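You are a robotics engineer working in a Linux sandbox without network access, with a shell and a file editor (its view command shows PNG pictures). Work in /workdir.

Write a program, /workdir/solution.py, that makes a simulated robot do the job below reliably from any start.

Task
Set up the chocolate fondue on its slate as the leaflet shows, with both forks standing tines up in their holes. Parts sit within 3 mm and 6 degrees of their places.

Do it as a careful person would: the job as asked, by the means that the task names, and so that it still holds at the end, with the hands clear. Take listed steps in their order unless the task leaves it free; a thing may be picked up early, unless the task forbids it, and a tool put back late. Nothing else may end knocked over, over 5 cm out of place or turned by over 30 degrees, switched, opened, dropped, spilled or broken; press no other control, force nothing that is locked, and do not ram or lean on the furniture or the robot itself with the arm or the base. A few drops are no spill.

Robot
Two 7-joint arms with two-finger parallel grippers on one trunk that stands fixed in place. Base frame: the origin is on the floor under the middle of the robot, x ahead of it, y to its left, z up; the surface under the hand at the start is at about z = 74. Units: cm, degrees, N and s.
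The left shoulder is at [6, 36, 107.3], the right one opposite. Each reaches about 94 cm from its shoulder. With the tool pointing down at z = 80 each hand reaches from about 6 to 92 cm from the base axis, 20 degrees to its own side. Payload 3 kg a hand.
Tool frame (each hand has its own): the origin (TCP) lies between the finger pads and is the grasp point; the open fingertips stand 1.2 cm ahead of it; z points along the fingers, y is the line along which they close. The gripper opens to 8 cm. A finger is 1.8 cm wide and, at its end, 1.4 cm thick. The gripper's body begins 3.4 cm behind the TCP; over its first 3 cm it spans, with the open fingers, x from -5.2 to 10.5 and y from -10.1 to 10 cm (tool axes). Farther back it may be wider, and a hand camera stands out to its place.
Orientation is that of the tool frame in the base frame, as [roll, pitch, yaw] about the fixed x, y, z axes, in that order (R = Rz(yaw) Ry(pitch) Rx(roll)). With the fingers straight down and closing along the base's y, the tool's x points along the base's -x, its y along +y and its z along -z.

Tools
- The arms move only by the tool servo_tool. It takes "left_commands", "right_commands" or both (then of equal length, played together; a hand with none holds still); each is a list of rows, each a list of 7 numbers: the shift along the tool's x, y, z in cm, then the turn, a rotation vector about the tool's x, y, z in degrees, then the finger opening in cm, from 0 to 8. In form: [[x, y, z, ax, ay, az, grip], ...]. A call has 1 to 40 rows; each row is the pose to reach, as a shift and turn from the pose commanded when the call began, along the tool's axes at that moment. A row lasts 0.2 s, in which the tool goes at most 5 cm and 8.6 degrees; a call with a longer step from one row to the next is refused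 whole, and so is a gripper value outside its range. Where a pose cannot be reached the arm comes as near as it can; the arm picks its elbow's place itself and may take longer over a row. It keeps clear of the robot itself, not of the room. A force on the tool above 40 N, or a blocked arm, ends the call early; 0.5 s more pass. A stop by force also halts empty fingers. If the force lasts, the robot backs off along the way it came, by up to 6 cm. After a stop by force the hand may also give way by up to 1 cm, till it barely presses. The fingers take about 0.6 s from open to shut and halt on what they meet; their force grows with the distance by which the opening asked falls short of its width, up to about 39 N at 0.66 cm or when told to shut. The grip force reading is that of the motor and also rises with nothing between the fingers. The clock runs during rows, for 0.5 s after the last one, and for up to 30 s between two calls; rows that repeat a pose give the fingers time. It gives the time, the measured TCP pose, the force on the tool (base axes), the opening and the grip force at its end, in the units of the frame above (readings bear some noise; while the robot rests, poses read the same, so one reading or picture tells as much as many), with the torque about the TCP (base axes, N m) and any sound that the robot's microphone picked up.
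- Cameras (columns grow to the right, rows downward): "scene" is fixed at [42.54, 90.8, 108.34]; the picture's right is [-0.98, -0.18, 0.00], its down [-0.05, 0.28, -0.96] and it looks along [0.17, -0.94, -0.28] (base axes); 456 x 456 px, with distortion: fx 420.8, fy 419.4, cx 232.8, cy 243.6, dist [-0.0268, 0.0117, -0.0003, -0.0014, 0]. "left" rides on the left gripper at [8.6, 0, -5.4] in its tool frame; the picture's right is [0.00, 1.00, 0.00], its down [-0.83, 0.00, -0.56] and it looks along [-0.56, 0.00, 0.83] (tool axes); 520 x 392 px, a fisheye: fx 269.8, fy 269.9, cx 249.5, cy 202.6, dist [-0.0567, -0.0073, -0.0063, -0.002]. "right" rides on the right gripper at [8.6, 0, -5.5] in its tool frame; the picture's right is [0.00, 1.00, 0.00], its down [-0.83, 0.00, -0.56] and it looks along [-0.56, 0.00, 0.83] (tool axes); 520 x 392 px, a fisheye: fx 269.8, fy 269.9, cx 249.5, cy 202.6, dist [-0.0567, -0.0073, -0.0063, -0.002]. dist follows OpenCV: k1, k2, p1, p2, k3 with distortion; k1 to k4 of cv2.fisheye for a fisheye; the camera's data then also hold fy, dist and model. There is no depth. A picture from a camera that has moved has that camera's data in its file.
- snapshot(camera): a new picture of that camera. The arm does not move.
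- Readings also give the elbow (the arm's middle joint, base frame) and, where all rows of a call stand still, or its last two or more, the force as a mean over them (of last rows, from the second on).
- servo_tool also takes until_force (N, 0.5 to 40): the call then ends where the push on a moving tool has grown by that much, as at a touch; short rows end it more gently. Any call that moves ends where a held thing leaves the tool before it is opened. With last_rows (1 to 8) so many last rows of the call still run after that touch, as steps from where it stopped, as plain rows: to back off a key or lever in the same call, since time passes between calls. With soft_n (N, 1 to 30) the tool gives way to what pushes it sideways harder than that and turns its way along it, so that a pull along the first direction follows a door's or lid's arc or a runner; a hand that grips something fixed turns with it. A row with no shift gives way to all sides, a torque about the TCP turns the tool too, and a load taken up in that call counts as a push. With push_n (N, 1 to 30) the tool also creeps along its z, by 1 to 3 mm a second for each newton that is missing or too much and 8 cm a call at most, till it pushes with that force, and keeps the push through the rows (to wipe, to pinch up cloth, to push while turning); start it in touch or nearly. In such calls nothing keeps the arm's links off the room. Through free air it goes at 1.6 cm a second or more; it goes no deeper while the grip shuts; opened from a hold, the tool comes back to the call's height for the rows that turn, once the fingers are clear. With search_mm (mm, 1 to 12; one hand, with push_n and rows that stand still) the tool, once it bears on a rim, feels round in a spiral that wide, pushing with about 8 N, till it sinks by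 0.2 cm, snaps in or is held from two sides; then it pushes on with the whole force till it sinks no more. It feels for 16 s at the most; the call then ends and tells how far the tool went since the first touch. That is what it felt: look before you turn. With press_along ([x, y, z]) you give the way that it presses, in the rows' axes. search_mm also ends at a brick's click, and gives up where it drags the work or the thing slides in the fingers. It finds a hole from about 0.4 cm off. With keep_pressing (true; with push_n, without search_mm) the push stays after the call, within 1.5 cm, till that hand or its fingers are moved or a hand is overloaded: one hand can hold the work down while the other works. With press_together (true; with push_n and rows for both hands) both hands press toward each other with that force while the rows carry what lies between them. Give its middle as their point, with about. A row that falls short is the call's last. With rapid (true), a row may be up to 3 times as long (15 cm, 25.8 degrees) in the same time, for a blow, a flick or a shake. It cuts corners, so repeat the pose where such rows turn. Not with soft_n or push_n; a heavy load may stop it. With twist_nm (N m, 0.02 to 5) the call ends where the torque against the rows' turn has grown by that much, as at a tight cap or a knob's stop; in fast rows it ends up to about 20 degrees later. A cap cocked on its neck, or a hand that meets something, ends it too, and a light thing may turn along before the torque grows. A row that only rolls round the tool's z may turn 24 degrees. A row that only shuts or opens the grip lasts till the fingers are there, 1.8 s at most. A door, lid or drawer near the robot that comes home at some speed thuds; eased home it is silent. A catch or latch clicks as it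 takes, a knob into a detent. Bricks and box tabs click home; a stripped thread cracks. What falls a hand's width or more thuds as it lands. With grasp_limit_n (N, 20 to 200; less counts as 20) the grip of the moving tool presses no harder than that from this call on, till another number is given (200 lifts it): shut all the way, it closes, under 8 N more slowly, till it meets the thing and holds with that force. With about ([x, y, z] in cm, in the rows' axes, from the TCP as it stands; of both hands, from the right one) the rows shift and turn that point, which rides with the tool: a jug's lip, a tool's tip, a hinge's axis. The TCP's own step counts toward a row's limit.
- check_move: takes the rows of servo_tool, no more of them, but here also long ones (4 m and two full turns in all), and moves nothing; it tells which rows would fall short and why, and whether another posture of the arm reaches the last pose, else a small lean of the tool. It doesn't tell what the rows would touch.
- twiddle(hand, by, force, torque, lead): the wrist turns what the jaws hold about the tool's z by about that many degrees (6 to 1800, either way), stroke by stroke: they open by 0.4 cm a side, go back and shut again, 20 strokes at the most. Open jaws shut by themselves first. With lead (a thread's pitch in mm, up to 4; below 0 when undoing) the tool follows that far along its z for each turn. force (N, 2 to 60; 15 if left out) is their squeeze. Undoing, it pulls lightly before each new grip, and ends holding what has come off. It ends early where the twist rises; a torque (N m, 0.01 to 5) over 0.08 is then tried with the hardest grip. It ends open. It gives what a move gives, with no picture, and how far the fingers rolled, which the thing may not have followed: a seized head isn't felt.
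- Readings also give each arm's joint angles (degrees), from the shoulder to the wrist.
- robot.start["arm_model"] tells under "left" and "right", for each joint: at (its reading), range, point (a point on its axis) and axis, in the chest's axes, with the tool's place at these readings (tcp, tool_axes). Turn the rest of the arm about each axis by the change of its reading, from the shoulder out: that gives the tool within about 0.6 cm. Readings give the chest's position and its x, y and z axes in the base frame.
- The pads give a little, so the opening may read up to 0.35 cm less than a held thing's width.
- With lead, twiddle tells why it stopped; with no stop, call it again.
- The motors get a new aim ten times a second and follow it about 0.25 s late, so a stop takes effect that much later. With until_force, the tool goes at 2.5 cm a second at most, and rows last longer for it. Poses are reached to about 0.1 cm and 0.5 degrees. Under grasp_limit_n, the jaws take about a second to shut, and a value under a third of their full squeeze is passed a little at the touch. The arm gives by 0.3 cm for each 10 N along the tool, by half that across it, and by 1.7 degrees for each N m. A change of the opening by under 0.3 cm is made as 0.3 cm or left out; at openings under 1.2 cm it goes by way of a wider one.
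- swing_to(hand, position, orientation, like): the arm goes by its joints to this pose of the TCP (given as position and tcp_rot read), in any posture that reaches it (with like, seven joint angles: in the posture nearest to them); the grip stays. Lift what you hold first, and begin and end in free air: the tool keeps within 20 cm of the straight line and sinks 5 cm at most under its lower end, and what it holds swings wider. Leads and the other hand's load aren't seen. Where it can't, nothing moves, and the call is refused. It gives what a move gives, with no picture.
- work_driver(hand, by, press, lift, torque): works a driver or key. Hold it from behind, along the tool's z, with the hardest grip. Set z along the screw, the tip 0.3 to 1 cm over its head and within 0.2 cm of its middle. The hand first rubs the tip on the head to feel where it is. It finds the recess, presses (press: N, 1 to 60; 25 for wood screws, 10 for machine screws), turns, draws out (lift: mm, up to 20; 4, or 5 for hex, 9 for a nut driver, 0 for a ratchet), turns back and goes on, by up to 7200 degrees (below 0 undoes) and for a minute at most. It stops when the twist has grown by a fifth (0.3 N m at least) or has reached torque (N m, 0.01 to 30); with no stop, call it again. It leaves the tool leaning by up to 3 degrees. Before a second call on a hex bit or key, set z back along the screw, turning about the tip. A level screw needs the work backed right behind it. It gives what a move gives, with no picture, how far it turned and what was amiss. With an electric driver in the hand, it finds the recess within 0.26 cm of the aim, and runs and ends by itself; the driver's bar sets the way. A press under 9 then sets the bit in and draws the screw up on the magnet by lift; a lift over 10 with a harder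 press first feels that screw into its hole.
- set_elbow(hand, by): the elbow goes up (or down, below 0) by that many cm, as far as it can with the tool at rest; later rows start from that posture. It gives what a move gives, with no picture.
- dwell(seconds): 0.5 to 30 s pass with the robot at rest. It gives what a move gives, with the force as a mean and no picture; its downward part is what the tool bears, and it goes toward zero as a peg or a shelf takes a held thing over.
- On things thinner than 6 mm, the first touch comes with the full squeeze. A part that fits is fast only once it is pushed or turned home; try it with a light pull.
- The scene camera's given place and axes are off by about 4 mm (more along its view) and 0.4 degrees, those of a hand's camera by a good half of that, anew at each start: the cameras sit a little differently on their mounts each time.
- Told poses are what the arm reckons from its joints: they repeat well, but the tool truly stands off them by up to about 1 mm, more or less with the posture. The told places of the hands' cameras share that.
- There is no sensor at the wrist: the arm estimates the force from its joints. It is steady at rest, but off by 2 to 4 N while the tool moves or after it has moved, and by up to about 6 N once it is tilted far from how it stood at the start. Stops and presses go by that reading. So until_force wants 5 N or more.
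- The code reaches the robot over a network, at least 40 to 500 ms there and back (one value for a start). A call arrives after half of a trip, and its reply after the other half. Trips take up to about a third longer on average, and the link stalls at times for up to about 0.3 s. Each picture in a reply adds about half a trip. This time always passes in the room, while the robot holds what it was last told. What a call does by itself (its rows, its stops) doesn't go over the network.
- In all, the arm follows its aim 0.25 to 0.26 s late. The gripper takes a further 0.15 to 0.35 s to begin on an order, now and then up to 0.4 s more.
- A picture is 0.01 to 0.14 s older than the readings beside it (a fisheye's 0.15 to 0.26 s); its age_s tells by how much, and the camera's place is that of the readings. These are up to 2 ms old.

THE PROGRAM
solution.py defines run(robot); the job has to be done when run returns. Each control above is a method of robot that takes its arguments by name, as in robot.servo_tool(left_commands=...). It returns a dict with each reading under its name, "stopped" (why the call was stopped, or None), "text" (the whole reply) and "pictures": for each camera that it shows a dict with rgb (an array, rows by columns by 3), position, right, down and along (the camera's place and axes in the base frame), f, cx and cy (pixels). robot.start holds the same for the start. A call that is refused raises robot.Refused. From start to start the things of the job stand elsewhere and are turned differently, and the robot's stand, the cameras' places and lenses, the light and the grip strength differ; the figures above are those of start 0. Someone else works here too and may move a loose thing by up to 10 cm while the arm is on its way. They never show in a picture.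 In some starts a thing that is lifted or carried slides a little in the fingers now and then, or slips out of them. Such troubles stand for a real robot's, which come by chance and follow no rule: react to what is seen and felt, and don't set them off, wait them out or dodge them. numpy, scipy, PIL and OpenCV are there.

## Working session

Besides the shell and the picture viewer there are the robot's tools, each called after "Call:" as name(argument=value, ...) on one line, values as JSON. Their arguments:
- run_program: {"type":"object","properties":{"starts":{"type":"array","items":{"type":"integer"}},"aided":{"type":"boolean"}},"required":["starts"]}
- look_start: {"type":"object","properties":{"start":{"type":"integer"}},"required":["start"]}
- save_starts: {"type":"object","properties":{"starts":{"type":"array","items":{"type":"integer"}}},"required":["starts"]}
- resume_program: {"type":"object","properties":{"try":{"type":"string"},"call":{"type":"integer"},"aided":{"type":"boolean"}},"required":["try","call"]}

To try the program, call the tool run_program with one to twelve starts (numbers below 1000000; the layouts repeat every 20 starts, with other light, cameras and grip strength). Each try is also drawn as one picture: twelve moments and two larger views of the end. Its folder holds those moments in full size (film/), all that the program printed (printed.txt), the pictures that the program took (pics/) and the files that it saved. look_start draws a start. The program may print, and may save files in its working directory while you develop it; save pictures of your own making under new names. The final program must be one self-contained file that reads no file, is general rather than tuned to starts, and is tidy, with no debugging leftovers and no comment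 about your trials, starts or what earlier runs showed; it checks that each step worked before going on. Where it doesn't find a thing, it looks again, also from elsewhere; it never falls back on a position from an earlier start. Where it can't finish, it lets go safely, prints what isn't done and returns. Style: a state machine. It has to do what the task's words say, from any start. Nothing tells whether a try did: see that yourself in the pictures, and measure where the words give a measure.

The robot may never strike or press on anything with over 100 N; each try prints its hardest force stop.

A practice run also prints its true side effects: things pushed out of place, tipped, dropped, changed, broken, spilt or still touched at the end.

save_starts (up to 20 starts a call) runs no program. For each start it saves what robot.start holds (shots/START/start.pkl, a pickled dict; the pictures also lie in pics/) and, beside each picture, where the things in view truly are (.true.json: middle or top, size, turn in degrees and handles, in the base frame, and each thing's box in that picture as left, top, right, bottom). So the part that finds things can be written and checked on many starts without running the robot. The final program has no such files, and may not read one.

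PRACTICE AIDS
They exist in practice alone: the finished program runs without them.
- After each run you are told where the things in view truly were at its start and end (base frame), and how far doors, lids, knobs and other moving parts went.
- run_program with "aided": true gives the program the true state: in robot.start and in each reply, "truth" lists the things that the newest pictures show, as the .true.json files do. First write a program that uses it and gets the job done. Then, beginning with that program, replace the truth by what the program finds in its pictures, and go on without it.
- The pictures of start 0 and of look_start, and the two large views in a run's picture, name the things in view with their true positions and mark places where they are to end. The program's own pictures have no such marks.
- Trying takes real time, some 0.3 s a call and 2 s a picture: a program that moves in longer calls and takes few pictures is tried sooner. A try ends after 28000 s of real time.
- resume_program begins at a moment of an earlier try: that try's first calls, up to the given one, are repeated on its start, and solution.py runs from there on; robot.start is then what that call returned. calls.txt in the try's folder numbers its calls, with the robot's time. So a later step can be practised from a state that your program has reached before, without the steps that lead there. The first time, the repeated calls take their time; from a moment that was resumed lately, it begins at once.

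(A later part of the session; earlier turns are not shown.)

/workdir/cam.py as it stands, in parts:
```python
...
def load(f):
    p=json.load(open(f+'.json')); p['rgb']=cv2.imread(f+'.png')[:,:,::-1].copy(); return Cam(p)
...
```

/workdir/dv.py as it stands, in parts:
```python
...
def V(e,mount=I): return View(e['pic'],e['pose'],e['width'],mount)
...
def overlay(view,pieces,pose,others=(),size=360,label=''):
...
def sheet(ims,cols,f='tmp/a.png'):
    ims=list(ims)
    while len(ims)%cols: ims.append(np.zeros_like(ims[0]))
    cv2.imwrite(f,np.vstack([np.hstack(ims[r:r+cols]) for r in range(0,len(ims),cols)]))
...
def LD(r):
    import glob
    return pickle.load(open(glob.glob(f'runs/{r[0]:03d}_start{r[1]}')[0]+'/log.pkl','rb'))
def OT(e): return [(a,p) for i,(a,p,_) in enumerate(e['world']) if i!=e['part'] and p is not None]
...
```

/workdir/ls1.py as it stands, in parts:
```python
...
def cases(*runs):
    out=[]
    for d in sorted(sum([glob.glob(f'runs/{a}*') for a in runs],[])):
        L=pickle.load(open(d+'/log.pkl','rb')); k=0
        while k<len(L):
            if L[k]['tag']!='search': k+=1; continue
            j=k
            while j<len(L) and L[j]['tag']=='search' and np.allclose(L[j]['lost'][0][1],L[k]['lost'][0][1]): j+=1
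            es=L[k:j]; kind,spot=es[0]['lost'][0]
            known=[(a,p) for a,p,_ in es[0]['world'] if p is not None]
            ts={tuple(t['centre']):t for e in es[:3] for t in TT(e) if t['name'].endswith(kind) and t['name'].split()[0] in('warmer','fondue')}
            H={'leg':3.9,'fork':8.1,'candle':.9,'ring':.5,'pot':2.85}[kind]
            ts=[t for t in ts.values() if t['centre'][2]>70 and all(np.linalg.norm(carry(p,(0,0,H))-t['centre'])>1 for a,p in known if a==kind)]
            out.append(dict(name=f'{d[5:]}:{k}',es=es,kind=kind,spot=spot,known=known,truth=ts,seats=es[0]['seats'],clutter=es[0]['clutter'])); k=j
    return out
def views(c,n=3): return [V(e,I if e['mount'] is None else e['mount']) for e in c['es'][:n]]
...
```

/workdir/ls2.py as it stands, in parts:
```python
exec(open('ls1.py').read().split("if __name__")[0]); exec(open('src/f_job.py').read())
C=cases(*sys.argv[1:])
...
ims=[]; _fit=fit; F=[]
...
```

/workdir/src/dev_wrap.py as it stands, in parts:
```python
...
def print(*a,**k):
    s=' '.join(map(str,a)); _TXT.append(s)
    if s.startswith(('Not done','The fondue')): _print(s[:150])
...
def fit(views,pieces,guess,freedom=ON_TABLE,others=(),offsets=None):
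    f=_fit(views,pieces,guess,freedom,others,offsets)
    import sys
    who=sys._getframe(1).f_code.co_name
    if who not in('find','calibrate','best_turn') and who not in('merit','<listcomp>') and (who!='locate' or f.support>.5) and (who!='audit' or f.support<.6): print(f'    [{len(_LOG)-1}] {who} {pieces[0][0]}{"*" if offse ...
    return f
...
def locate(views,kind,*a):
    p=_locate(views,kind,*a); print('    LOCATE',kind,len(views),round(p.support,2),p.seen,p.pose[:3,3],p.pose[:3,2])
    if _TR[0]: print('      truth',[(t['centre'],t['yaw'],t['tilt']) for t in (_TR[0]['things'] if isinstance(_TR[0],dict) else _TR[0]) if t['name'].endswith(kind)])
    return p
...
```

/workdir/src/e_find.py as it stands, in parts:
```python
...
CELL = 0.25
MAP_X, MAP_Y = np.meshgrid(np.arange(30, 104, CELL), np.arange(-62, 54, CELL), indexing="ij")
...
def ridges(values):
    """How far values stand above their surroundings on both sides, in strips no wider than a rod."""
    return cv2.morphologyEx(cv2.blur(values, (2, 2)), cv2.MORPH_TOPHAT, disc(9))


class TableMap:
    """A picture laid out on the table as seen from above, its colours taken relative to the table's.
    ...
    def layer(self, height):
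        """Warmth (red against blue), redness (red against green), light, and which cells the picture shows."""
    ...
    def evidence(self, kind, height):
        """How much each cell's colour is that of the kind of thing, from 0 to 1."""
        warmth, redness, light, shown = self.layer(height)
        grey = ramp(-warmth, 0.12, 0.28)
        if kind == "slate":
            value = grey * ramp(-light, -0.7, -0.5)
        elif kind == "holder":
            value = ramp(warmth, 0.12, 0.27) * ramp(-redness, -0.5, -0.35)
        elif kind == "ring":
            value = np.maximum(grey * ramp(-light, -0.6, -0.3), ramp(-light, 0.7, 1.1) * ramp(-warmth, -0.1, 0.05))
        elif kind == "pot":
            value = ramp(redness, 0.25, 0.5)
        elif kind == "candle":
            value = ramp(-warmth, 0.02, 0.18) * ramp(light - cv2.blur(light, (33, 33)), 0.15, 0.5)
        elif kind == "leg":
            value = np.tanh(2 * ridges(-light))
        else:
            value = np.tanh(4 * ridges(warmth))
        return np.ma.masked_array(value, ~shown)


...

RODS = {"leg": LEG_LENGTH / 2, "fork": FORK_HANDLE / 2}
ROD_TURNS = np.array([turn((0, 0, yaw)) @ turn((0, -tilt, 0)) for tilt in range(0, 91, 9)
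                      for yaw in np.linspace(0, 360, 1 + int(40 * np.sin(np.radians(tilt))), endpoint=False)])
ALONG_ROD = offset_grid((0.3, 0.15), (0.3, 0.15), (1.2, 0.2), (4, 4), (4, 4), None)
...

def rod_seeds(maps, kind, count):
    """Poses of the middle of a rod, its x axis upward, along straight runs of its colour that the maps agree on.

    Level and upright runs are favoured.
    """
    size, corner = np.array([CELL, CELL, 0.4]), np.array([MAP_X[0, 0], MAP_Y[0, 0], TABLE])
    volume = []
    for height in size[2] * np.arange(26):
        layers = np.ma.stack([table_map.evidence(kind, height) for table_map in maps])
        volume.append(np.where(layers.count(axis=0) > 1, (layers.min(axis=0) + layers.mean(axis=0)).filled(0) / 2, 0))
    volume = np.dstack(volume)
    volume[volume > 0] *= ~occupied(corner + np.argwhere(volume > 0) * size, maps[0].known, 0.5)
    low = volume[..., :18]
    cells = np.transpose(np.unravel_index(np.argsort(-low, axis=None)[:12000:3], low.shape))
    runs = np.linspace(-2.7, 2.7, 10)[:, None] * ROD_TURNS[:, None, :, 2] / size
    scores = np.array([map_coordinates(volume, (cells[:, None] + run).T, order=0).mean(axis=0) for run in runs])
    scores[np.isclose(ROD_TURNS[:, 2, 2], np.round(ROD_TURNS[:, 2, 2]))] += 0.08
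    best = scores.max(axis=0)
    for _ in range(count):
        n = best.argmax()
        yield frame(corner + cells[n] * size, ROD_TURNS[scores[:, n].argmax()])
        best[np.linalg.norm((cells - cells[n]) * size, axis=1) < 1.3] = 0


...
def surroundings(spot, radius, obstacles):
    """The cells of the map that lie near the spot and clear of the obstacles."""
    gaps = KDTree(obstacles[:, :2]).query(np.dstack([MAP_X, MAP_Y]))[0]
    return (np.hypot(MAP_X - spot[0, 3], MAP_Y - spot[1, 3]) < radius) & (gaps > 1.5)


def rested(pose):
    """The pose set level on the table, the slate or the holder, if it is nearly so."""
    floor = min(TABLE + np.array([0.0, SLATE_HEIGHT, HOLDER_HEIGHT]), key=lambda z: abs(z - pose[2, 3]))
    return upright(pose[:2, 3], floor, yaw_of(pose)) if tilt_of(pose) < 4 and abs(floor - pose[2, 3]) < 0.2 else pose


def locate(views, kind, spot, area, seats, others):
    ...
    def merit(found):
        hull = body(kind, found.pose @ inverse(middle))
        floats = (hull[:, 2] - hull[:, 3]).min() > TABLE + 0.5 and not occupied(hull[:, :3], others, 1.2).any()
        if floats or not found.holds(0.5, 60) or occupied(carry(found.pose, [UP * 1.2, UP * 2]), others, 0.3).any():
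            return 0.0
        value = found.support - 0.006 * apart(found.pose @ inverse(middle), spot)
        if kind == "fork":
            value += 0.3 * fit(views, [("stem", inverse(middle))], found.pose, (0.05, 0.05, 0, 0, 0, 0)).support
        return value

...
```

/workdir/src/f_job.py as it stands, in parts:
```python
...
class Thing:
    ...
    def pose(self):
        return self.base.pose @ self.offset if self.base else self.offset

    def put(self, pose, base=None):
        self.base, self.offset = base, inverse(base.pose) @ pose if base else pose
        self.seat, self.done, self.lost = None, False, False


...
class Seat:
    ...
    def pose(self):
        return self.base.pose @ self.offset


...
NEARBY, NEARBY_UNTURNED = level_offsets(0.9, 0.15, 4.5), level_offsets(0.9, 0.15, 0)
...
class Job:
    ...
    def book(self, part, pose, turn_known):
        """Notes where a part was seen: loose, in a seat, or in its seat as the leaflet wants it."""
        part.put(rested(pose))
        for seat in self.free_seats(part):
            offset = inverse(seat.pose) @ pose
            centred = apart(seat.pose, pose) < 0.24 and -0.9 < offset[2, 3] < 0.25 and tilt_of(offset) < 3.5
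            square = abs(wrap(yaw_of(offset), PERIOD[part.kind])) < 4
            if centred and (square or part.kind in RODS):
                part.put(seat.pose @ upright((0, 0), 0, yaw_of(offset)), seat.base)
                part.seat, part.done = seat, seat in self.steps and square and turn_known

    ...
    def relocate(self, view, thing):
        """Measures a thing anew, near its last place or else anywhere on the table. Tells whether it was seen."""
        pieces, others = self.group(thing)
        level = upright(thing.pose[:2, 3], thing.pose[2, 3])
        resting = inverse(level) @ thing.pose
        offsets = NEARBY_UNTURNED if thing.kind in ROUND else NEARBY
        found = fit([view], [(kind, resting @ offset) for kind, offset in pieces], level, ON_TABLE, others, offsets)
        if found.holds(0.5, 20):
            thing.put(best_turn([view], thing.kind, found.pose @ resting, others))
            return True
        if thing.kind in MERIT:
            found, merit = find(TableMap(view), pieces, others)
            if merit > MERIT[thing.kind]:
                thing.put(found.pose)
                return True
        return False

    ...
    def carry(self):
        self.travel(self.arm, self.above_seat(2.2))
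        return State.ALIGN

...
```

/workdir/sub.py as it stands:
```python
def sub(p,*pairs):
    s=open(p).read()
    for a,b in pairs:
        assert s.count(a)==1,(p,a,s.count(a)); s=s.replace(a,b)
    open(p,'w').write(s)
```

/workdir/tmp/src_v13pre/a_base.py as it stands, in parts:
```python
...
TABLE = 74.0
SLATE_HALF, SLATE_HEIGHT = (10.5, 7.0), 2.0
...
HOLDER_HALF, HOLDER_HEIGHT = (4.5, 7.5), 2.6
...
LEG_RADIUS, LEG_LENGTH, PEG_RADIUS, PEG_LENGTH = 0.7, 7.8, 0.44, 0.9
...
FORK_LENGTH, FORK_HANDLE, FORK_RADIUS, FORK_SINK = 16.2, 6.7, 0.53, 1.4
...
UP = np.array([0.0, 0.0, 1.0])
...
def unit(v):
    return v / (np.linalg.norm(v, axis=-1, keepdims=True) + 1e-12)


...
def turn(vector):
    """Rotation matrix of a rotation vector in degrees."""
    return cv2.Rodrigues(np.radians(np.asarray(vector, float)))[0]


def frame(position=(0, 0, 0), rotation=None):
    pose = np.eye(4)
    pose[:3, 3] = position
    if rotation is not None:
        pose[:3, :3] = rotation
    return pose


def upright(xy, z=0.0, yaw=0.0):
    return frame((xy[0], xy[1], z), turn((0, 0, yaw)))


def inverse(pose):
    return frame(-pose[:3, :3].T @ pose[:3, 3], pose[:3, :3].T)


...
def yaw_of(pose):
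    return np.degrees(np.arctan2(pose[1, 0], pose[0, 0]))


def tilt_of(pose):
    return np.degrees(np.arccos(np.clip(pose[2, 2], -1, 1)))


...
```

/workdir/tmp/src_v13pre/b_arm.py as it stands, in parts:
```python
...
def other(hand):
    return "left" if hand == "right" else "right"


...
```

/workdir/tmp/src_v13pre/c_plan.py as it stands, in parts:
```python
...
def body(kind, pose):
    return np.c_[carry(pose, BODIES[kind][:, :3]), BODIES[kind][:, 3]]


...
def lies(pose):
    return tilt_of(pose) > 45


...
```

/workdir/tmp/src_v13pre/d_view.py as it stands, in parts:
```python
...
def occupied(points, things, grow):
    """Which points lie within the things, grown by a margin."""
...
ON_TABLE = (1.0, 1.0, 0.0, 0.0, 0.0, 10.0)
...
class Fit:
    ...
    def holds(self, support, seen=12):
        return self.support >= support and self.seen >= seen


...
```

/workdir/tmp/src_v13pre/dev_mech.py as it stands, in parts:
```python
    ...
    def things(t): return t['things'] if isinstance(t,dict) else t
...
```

View /workdir/tmp/a.png

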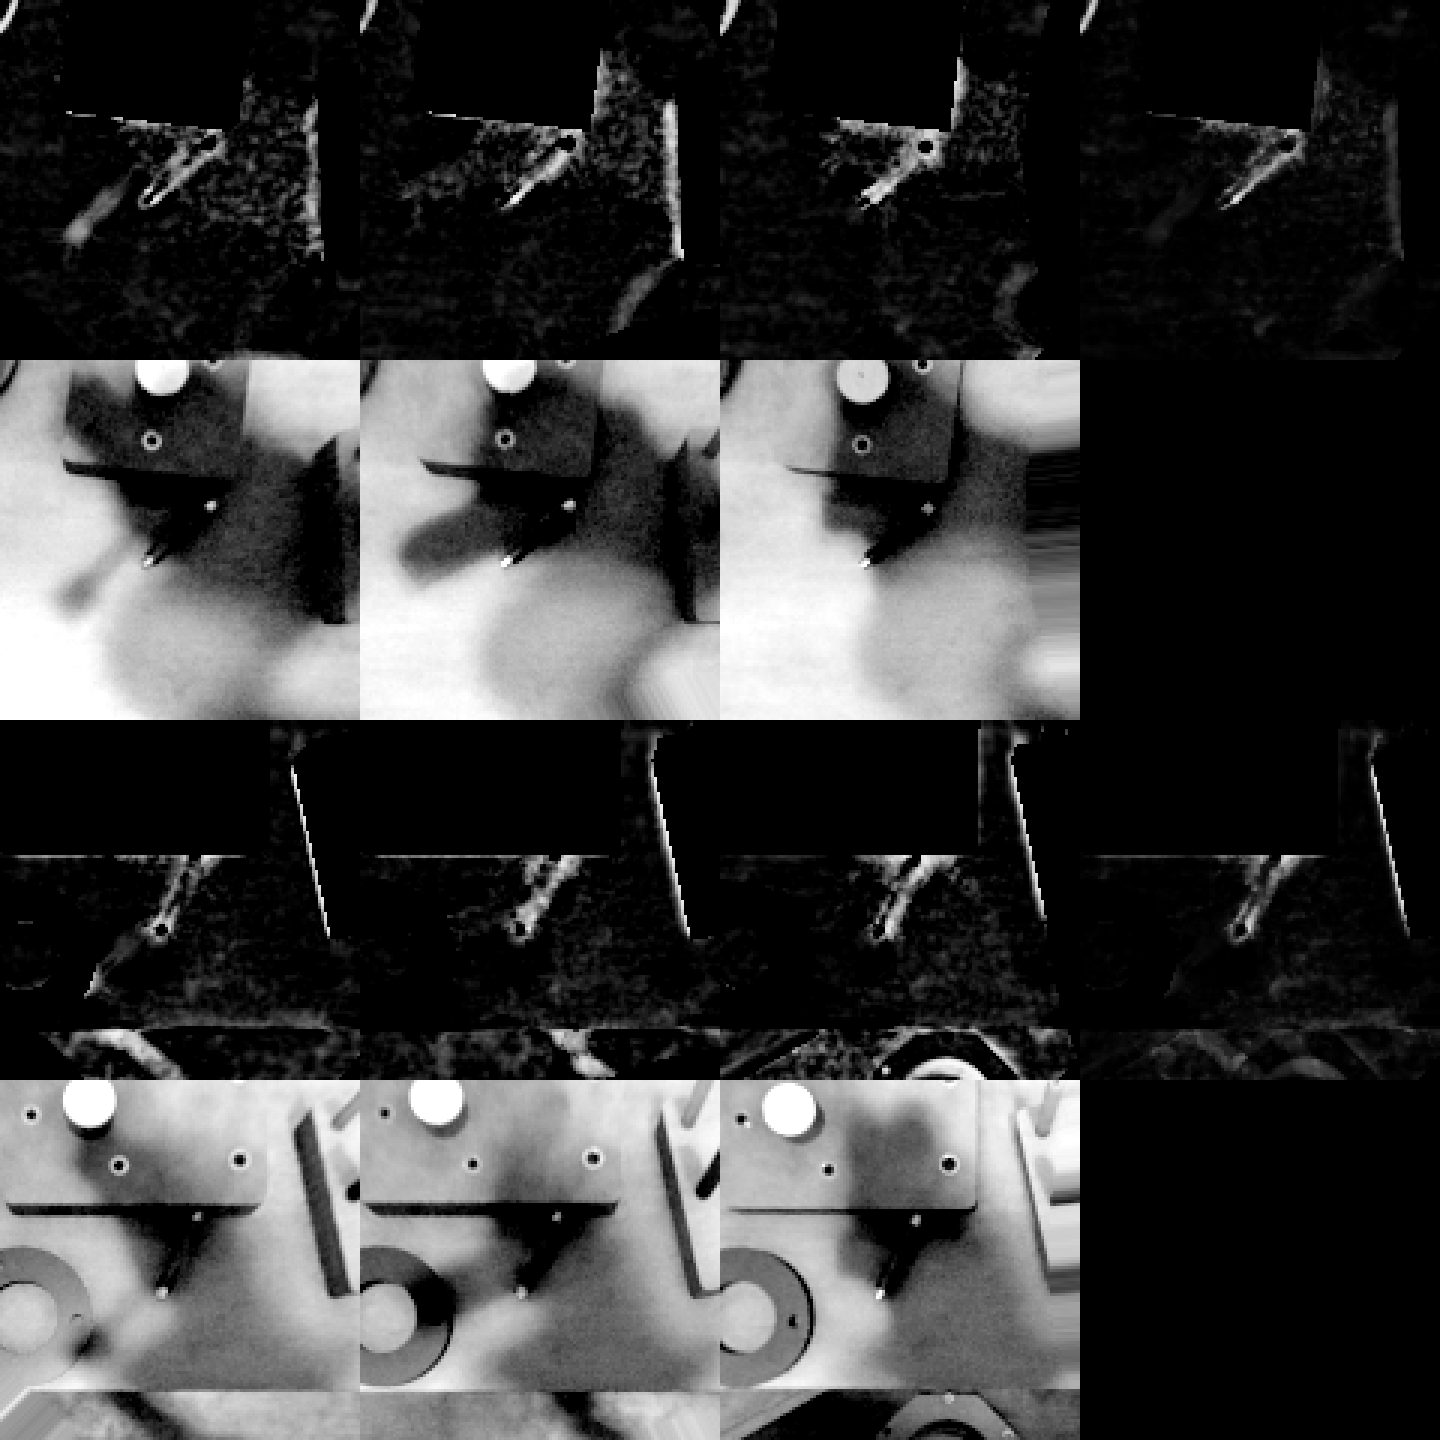

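```bash
cd /workdir && cat > t33.py <<'E'
exec(open('ls1.py').read().split("if __name__")[0]); exec(open('src/f_job.py').read())
C=[c for c in cases('01') if c['kind']=='leg' and c['truth'] and c['truth'][0]['tilt']>30]
seen=set(); ims=[]
for c in C:
    t=c['truth'][0]['centre']; key=(c['name'].split(':')[0],round(t[0]),round(t[1]))
    if key in seen: continue
    seen.add(key)
    vs=views(c); maps=[TableMap(v) for v in vs]
    i,j=int((t[0]-30)/CELL),int((t[1]+62)/CELL); h=t[2]-74
    if i<28: continue
    def tile(a): return cv2.cvtColor(cv2.resize((np.clip(a[i-28:i+28,j-28:j+28][::-1,::-1],0,1)*255).astype(np.uint8),(112,112),interpolation=cv2.INTER_NEAREST),cv2.COLOR_GRAY2BGR)
    L=[m.layer(h) for m in maps]
    comb=lambda ev:(np.min(ev,0)+np.mean(ev,0))/2
    row=[tile((np.mean([l[2] for l in L],0)+2)/2.5),tile(np.mean([l[0] for l in L],0)*1.2+.6),tile(comb([np.tanh(2*ridges(-l[2])) for l in L])),tile(comb([np.tanh(2*ridges(-l[2]-1.5*l[0])) for l in L]))]
    im=np.hstack(row); cv2.putText(im,c['name'],(3,12),0,.4,(0,255,255),1); ims.append(im)
print(len(ims)); sheet(ims,3)
E
python t33.py; (time python ls2.py 010 011 012 013 014 015 016) > tmp/ls_base.txt 2>&1 &
```

```text
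Traceback (most recent call last):
  File "/workdir/t33.py", line 2, in <module>
    C=[c for c in cases('01') if c['kind']=='leg' and c['truth'] and c['truth'][0]['tilt']>30]
                  ~~~~~^^^^^^
  File "<string>", line 7, in cases
FileNotFoundError: [Errno 2] No such file or directory: 'runs/012_start0/log.pkl'
```

View /workdir/tmp/a.png

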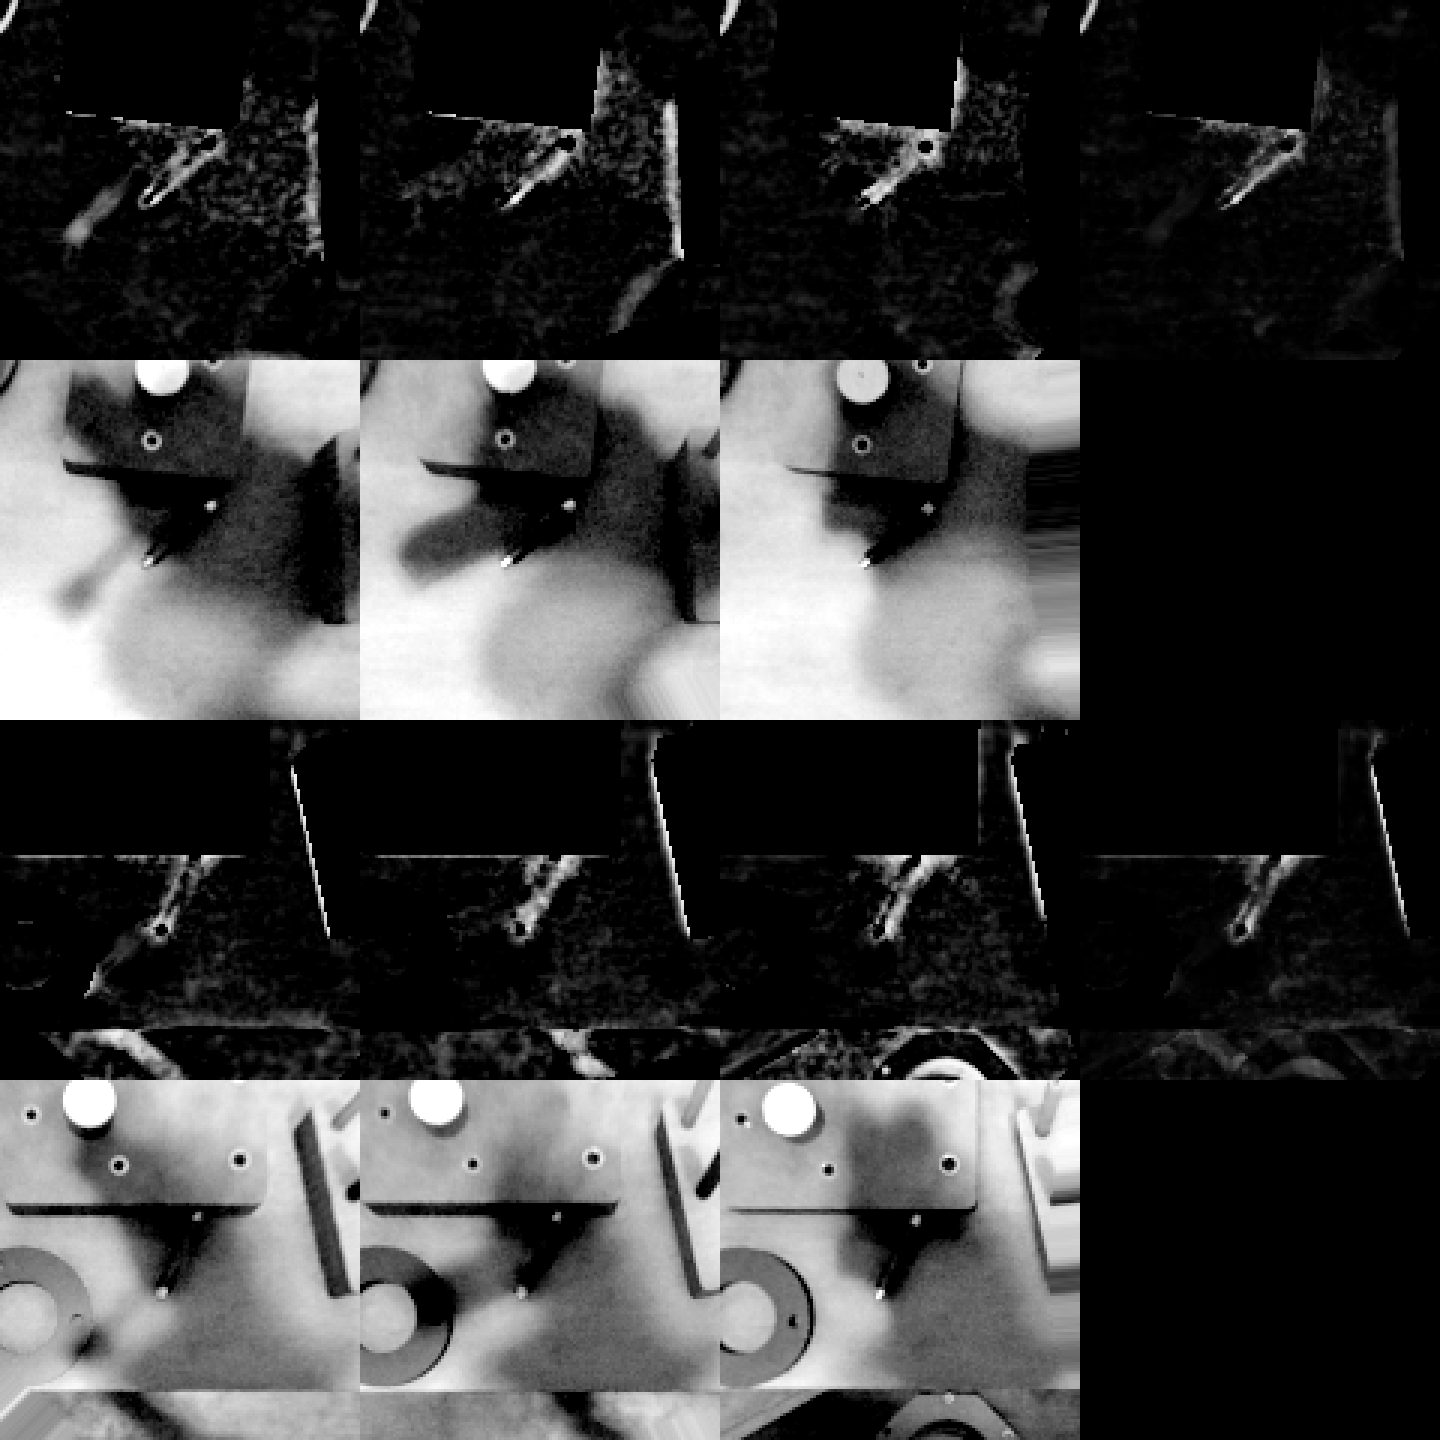

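```bash
cd /workdir && python - <<'E'
from sub import sub
sub('ls1.py',("        L=pickle.load(open(d+'/log.pkl','rb')); k=0","        if not os.path.exists(d+'/log.pkl'): continue\n        L=pickle.load(open(d+'/log.pkl','rb')); k=0"))
E
cat > mkc.py <<'E'
exec(open('ls1.py').read().split("if __name__")[0])
C=cases(*sys.argv[1:]); out=[]; seen={}
for c in C:
    if not c['truth']: continue
    t=min(c['truth'],key=lambda t:np.linalg.norm(t['centre'][:2]-c['spot'][:2,3]))['centre']
    key=(c['name'].split(':')[0],c['kind'],round(t[0]),round(t[1])); seen[key]=seen.get(key,0)+1
    if seen[key]<=2: out.append(c)
print(len(C),len(out)); pickle.dump(out,open('tmp/cases.pkl','wb'))
E
python mkc.py 01; sed -i "s/^C=\[c for c in cases('01')/C=[c for c in pickle.load(open('tmp\/cases.pkl','rb'))/" t33.py; python t33.py
```

```text
93 84
17
```

View /workdir/tmp/a.png

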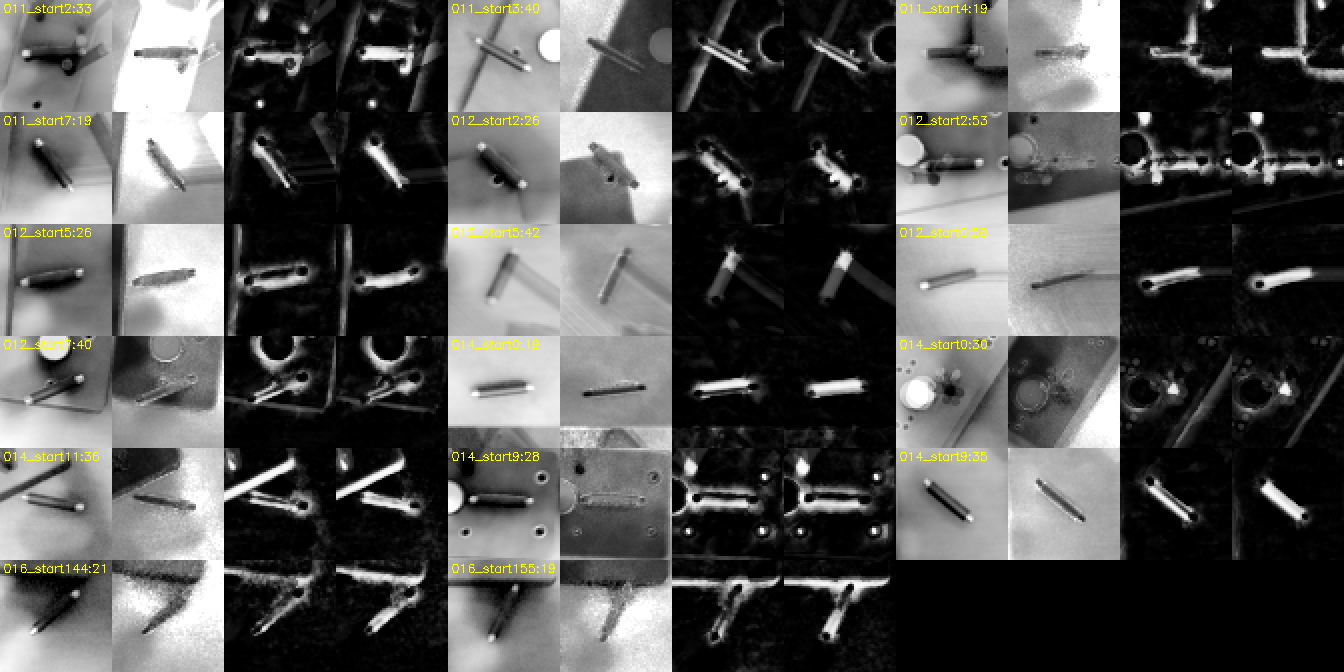

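```bash
cd /workdir && cat > t34.py <<'E'
exec(open('dv.py').read()); exec(open('src/f_job.py').read())
L=LD((16,144)); ims=[]
for k in (38,39,40,45,46,65):
    e=L[k]; v=V(e,e['mount']); P=e['world'][e['part']][1]
    z=unit(P[:3,2]*(1,1,0)); best=None
    for h in (.55,.62,.68,.75):
        Q=frame((*P[:2,3],74+h),np.c_[UP,np.cross(z,UP),z]); level=upright(Q[:2,3],Q[2,3]); r=inverse(level)@Q
        f=fit([v],[('leg',r)],level,ON_TABLE,OT(e),NEARBY); print(k,h,round(f.support,2),f.seen,carry(f.pose@r,UP*3.9),end=' | ')
        if h==.68: ims.append(overlay(v,[('leg',I)],f.pose@r,OT(e),400,f'{k} {f.support:.2f}'))
    print()
sheet(ims,3)
E
python t34.py
```

```text
38 0.55 0.54 76 [57.2  -2.75 74.55] | 38 0.62 0.52 76 [57.17 -2.73 74.62] | 38 0.68 0.5 76 [57.16 -2.71 74.68] | 38 0.75 0.5 76 [57.14 -2.69 74.75] | 
39 0.55 0.48 68 [57.36 -2.74 74.55] | 39 0.62 0.5 68 [57.32 -2.7  74.62] | 39 0.68 0.58 68 [57.29 -2.66 74.68] | 39 0.75 0.46 70 [57.11 -2.74 74.75] | 
40 0.55 0.45 65 [57.12 -3.09 74.55] | 40 0.62 0.45 65 [57.07 -3.02 74.62] | 40 0.68 0.43 64 [57.18 -2.87 74.68] | 40 0.75 0.44 64 [57.1  -2.79 74.75] | 
45 0.55 0.53 76 [57.19 -2.77 74.55] | 45 0.62 0.51 76 [57.17 -2.74 74.62] | 45 0.68 0.51 76 [57.16 -2.72 74.68] | 45 0.75 0.52 76 [57.14 -2.7  74.75] | 
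46 0.55 0.53 70 [57.36 -2.75 74.55] | 46 0.62 0.52 69 [57.32 -2.7  74.62] | 46 0.68 0.56 69 [57.29 -2.65 74.68] | 46 0.75 0.56 69 [57.25 -2.6  74.75] | 
65 0.55 0.49 62 [57.42 -2.95 74.55] | 65 0.62 0.53 62 [57.34 -2.84 74.62] | 65 0.68 0.58 62 [57.28 -2.75 74.68] | 65 0.75 0.6 62 [57.2  -2.65 74.75] | 
```

View /workdir/tmp/a.png

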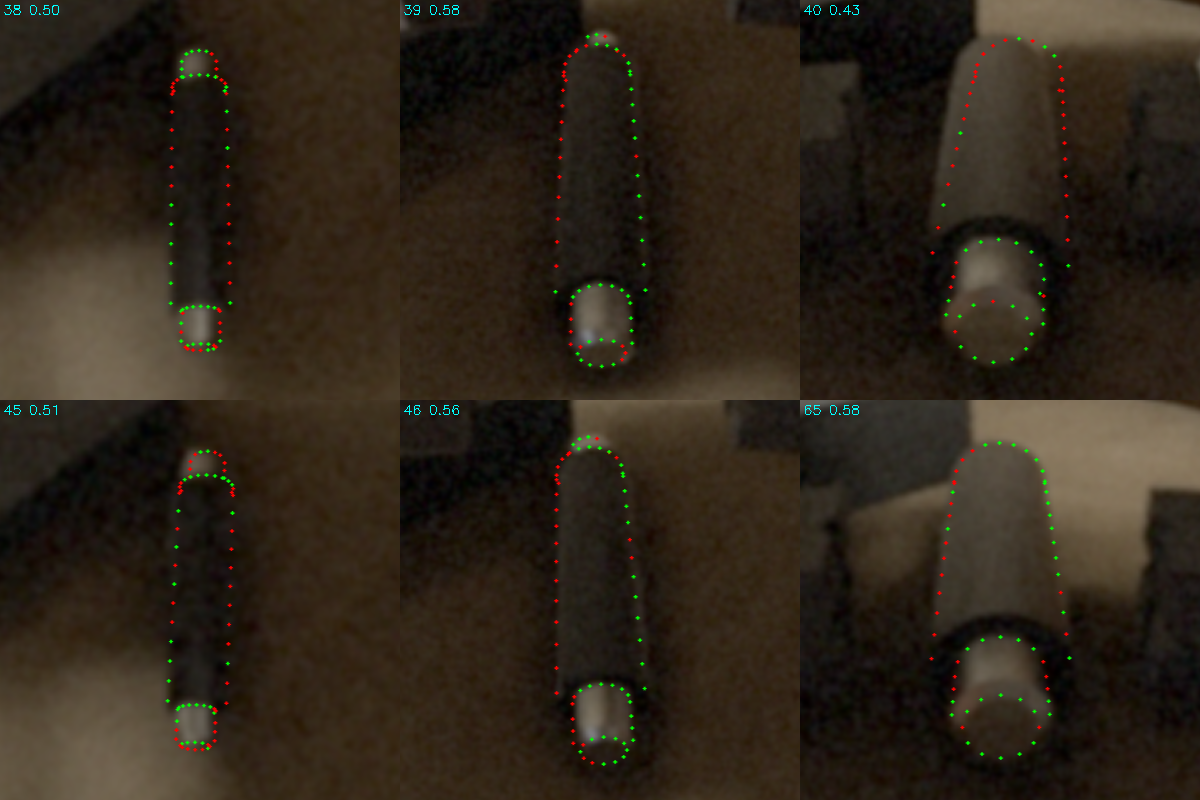

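```bash
cd /workdir && cat > ls4.py <<'E'
import sys,os
os.environ['OMP_NUM_THREADS']='1'
exec(open('ls1.py').read().split("if __name__")[0]); exec(open('src/f_job.py').read())
cv2.setNumThreads(1)
from multiprocessing import Pool
C=[c for c in pickle.load(open('tmp/cases.pkl','rb')) if c['kind'] in sys.argv[1].split(',')]
H={'leg':3.9,'fork':8.1,'candle':.9,'ring':.5,'pot':2.85}
def one(n):
    c=C[n]; kind=c['kind']; vs=views(c); t0=time.time()
    if not vs: return c['name']+' noviews'
    f=locate(vs,kind,c['spot'],surroundings(c['spot'],22,c['clutter']),c['seats'],c['known'])
    P=(rested(kind,f.pose) if rested.__code__.co_argcount==2 else rested(f.pose)) if f.support else None
    D=lambda P:min([np.linalg.norm(carry(P,(0,-2.6*(kind=='pot'),H[kind]))-t['centre']) for t in c['truth']]+[99])
    t=min(c['truth'],key=lambda t:np.linalg.norm(t['centre'][:2]-c['spot'][:2,3]))
    flag='MISS' if P is None else 'WRONG' if D(P)>.7 else ''
    return f"{c['name']} {kind} tilt{t['tilt']} z{t['centre'][2]} far{np.linalg.norm(t['centre'][:2]-c['spot'][:2,3]):.0f} -> "+('' if P is None else f'd{D(P):.2f} tilt{tilt_of(P):.0f} s{f.support:.2f}')+f' {time.time()-t0:.0f}s {flag}'
with Pool(2) as p:
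    for l in p.imap(one,range(len(C))): print(l,flush=True)
E
time python ls4.py leg,fork > tmp/ls_base.txt; grep -c . tmp/ls_base.txt; grep "MISS\|WRONG" tmp/ls_base.txt
```

```text
56
011_start0:37 leg tilt15 z79.5 far27 ->  12s MISS
011_start2:33 leg tilt90 z77.3 far6 ->  11s MISS
011_start4:19 leg tilt112 z75.8 far1 ->  14s MISS
011_start7:23 leg tilt90 z74.7 far30 ->  11s MISS
012_start2:26 leg tilt90 z76.7 far10 -> d12.84 tilt15 s0.56 11s WRONG
014_start9:35 leg tilt90 z74.7 far10 ->  11s MISS
016_start144:21 leg tilt90 z74.7 far4 -> d19.27 tilt6 s0.63 10s WRONG
016_start155:19 leg tilt90 z74.7 far3 ->  11s MISS
real	5m15.065s
user	10m18.398s
sys	0m3.598s
```

```bash
cd /workdir && python - <<'E'
from sub import sub
sub('src/e_find.py',
('np.tanh(2 * ridges(-light))','np.tanh(2 * ridges(-light - 1.5 * warmth))'),
('''def rod_seeds(maps, kind, count):
    """Poses of the middle of a rod, its x axis upward, along straight runs of its colour that the maps agree on.

    Level and upright runs are favoured.
    """
''','''def borne(points, things, gap):
    """Which points lie within the gap above the table or one of the things."""
    feet = points.reshape(-1, 3) - UP * np.reshape(gap, (-1, 1))
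    return ((feet[:, 2] < TABLE) | occupied(feet, things, 0.15)).reshape(points.shape[:-1])


def rod_seeds(maps, kind, count):
    """Poses of the middle of a rod, its x axis upward, along straight runs of its colour that the maps agree on.

    A run has to rest on something. Level and upright runs are favoured.
    """
'''),
('''    low = volume[..., :18]
    cells = np.transpose(np.unravel_index(np.argsort(-low, axis=None)[:12000:3], low.shape))
''','''    cells = np.array([(*np.unravel_index(n, MAP_X.shape), level) for level in range(1, 18)
                      for n in np.argsort(-volume[..., level], axis=None)[:1200:3]])
'''),
('''    best = scores.max(axis=0)
    for _ in range(count):
        n = best.argmax()
        yield frame(corner + cells[n] * size, ROD_TURNS[scores[:, n].argmax()])
        best[np.linalg.norm((cells - cells[n]) * size, axis=1) < 1.3] = 0
''','''    middles, turns = corner + cells * size, ROD_TURNS[scores.argmax(axis=0)]
    axes = middles[:, None] + np.linspace(-3.6, 3.6, 9)[:, None] * turns[:, None, :, 2]
    best = scores.max(axis=0) * borne(axes, maps[0].known, 1.1).any(axis=1)
    for _ in range(count):
        n = best.argmax()
        yield frame(middles[n], turns[n])
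        best[np.linalg.norm(middles - middles[n], axis=1) < 1.3] = 0
'''),
('''def rested(pose):
    """The pose set level on the table, the slate or the holder, if it is nearly so."""
    floor = min(TABLE + np.array([0.0, SLATE_HEIGHT, HOLDER_HEIGHT]), key=lambda z: abs(z - pose[2, 3]))
    return upright(pose[:2, 3], floor, yaw_of(pose)) if tilt_of(pose) < 4 and abs(floor - pose[2, 3]) < 0.2 else pose
''','''def rested(kind, pose):
    """The pose set level on the table, the slate or the holder, if it is nearly so."""
    floors, level = TABLE + np.array([0.0, SLATE_HEIGHT, HOLDER_HEIGHT]), turn((0, 0, yaw_of(pose)))
    middle = frame(UP * RODS.get(kind, 0) * lies(pose))
    if kind in RODS and lies(pose):
        axis = unit(pose[:3, 2] * (1, 1, 0))
        floors, level = floors + LYING_HEIGHT[kind], np.c_[UP, np.cross(axis, UP), axis]
    x, y, z = (pose @ middle)[:3, 3]
    floor = min(floors, key=lambda floor: abs(floor - z))
    if abs(floor - z) < 0.2 and level[:, 2] @ pose[:3, 2] > np.cos(np.radians(4)):
        return frame((x, y, floor), level) @ inverse(middle)
    return pose


def can_rest(kind, pose, others):
    """Whether a part at the pose is borne by something, and not within another thing."""
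    hull = body(kind, pose)
    core = carry(pose, np.outer(RODS.get(kind, 0) + np.array([1.2, 2.0]), UP))
    crossed = kind in RODS and occupied(hull[:, :3], [other for other in others if other[0] in RODS], 0.25).any()
    return borne(hull[:, :3], others, hull[:, 3] + 0.5).any() and not crossed and not occupied(core, others, 0.3).any()
'''),
('''        hull = body(kind, found.pose @ inverse(middle))
        floats = (hull[:, 2] - hull[:, 3]).min() > TABLE + 0.5 and not occupied(hull[:, :3], others, 1.2).any()
        if floats or not found.holds(0.5, 60) or occupied(carry(found.pose, [UP * 1.2, UP * 2]), others, 0.3).any():
''','''        if not found.holds(0.5, 60) or not can_rest(kind, found.pose @ inverse(middle), others):
'''),
('''RODS = {"leg": LEG_LENGTH / 2, "fork": FORK_HANDLE / 2}
''','''RODS = {"leg": LEG_LENGTH / 2, "fork": FORK_HANDLE / 2}
LYING_HEIGHT = {"leg": 0.96 * LEG_RADIUS, "fork": FORK_RADIUS}
'''))
sub('src/f_job.py',('part.put(rested(pose))','part.put(rested(part.kind, pose))'),
('''        if found.holds(0.5, 20):
''','''        if found.holds(0.35 if lies(thing.pose) else 0.5, 20):
'''))
E
time python ls4.py leg,fork > tmp/ls_1.txt; grep "MISS\|WRONG" tmp/ls_1.txt; paste <(cut -d' ' -f1-4,7- tmp/ls_base.txt) <(cut -d' ' -f7- tmp/ls_1.txt) | column -t | cut -c1-130
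```

```text
011_start0:37 leg tilt15 z79.5 far27 ->  10s MISS
011_start7:23 leg tilt90 z74.7 far30 ->  10s MISS
016_start155:19 leg tilt90 z74.7 far3 ->  12s MISS
real	5m25.993s
user	10m41.479s
sys	0m4.119s
bash: column: command not found
```

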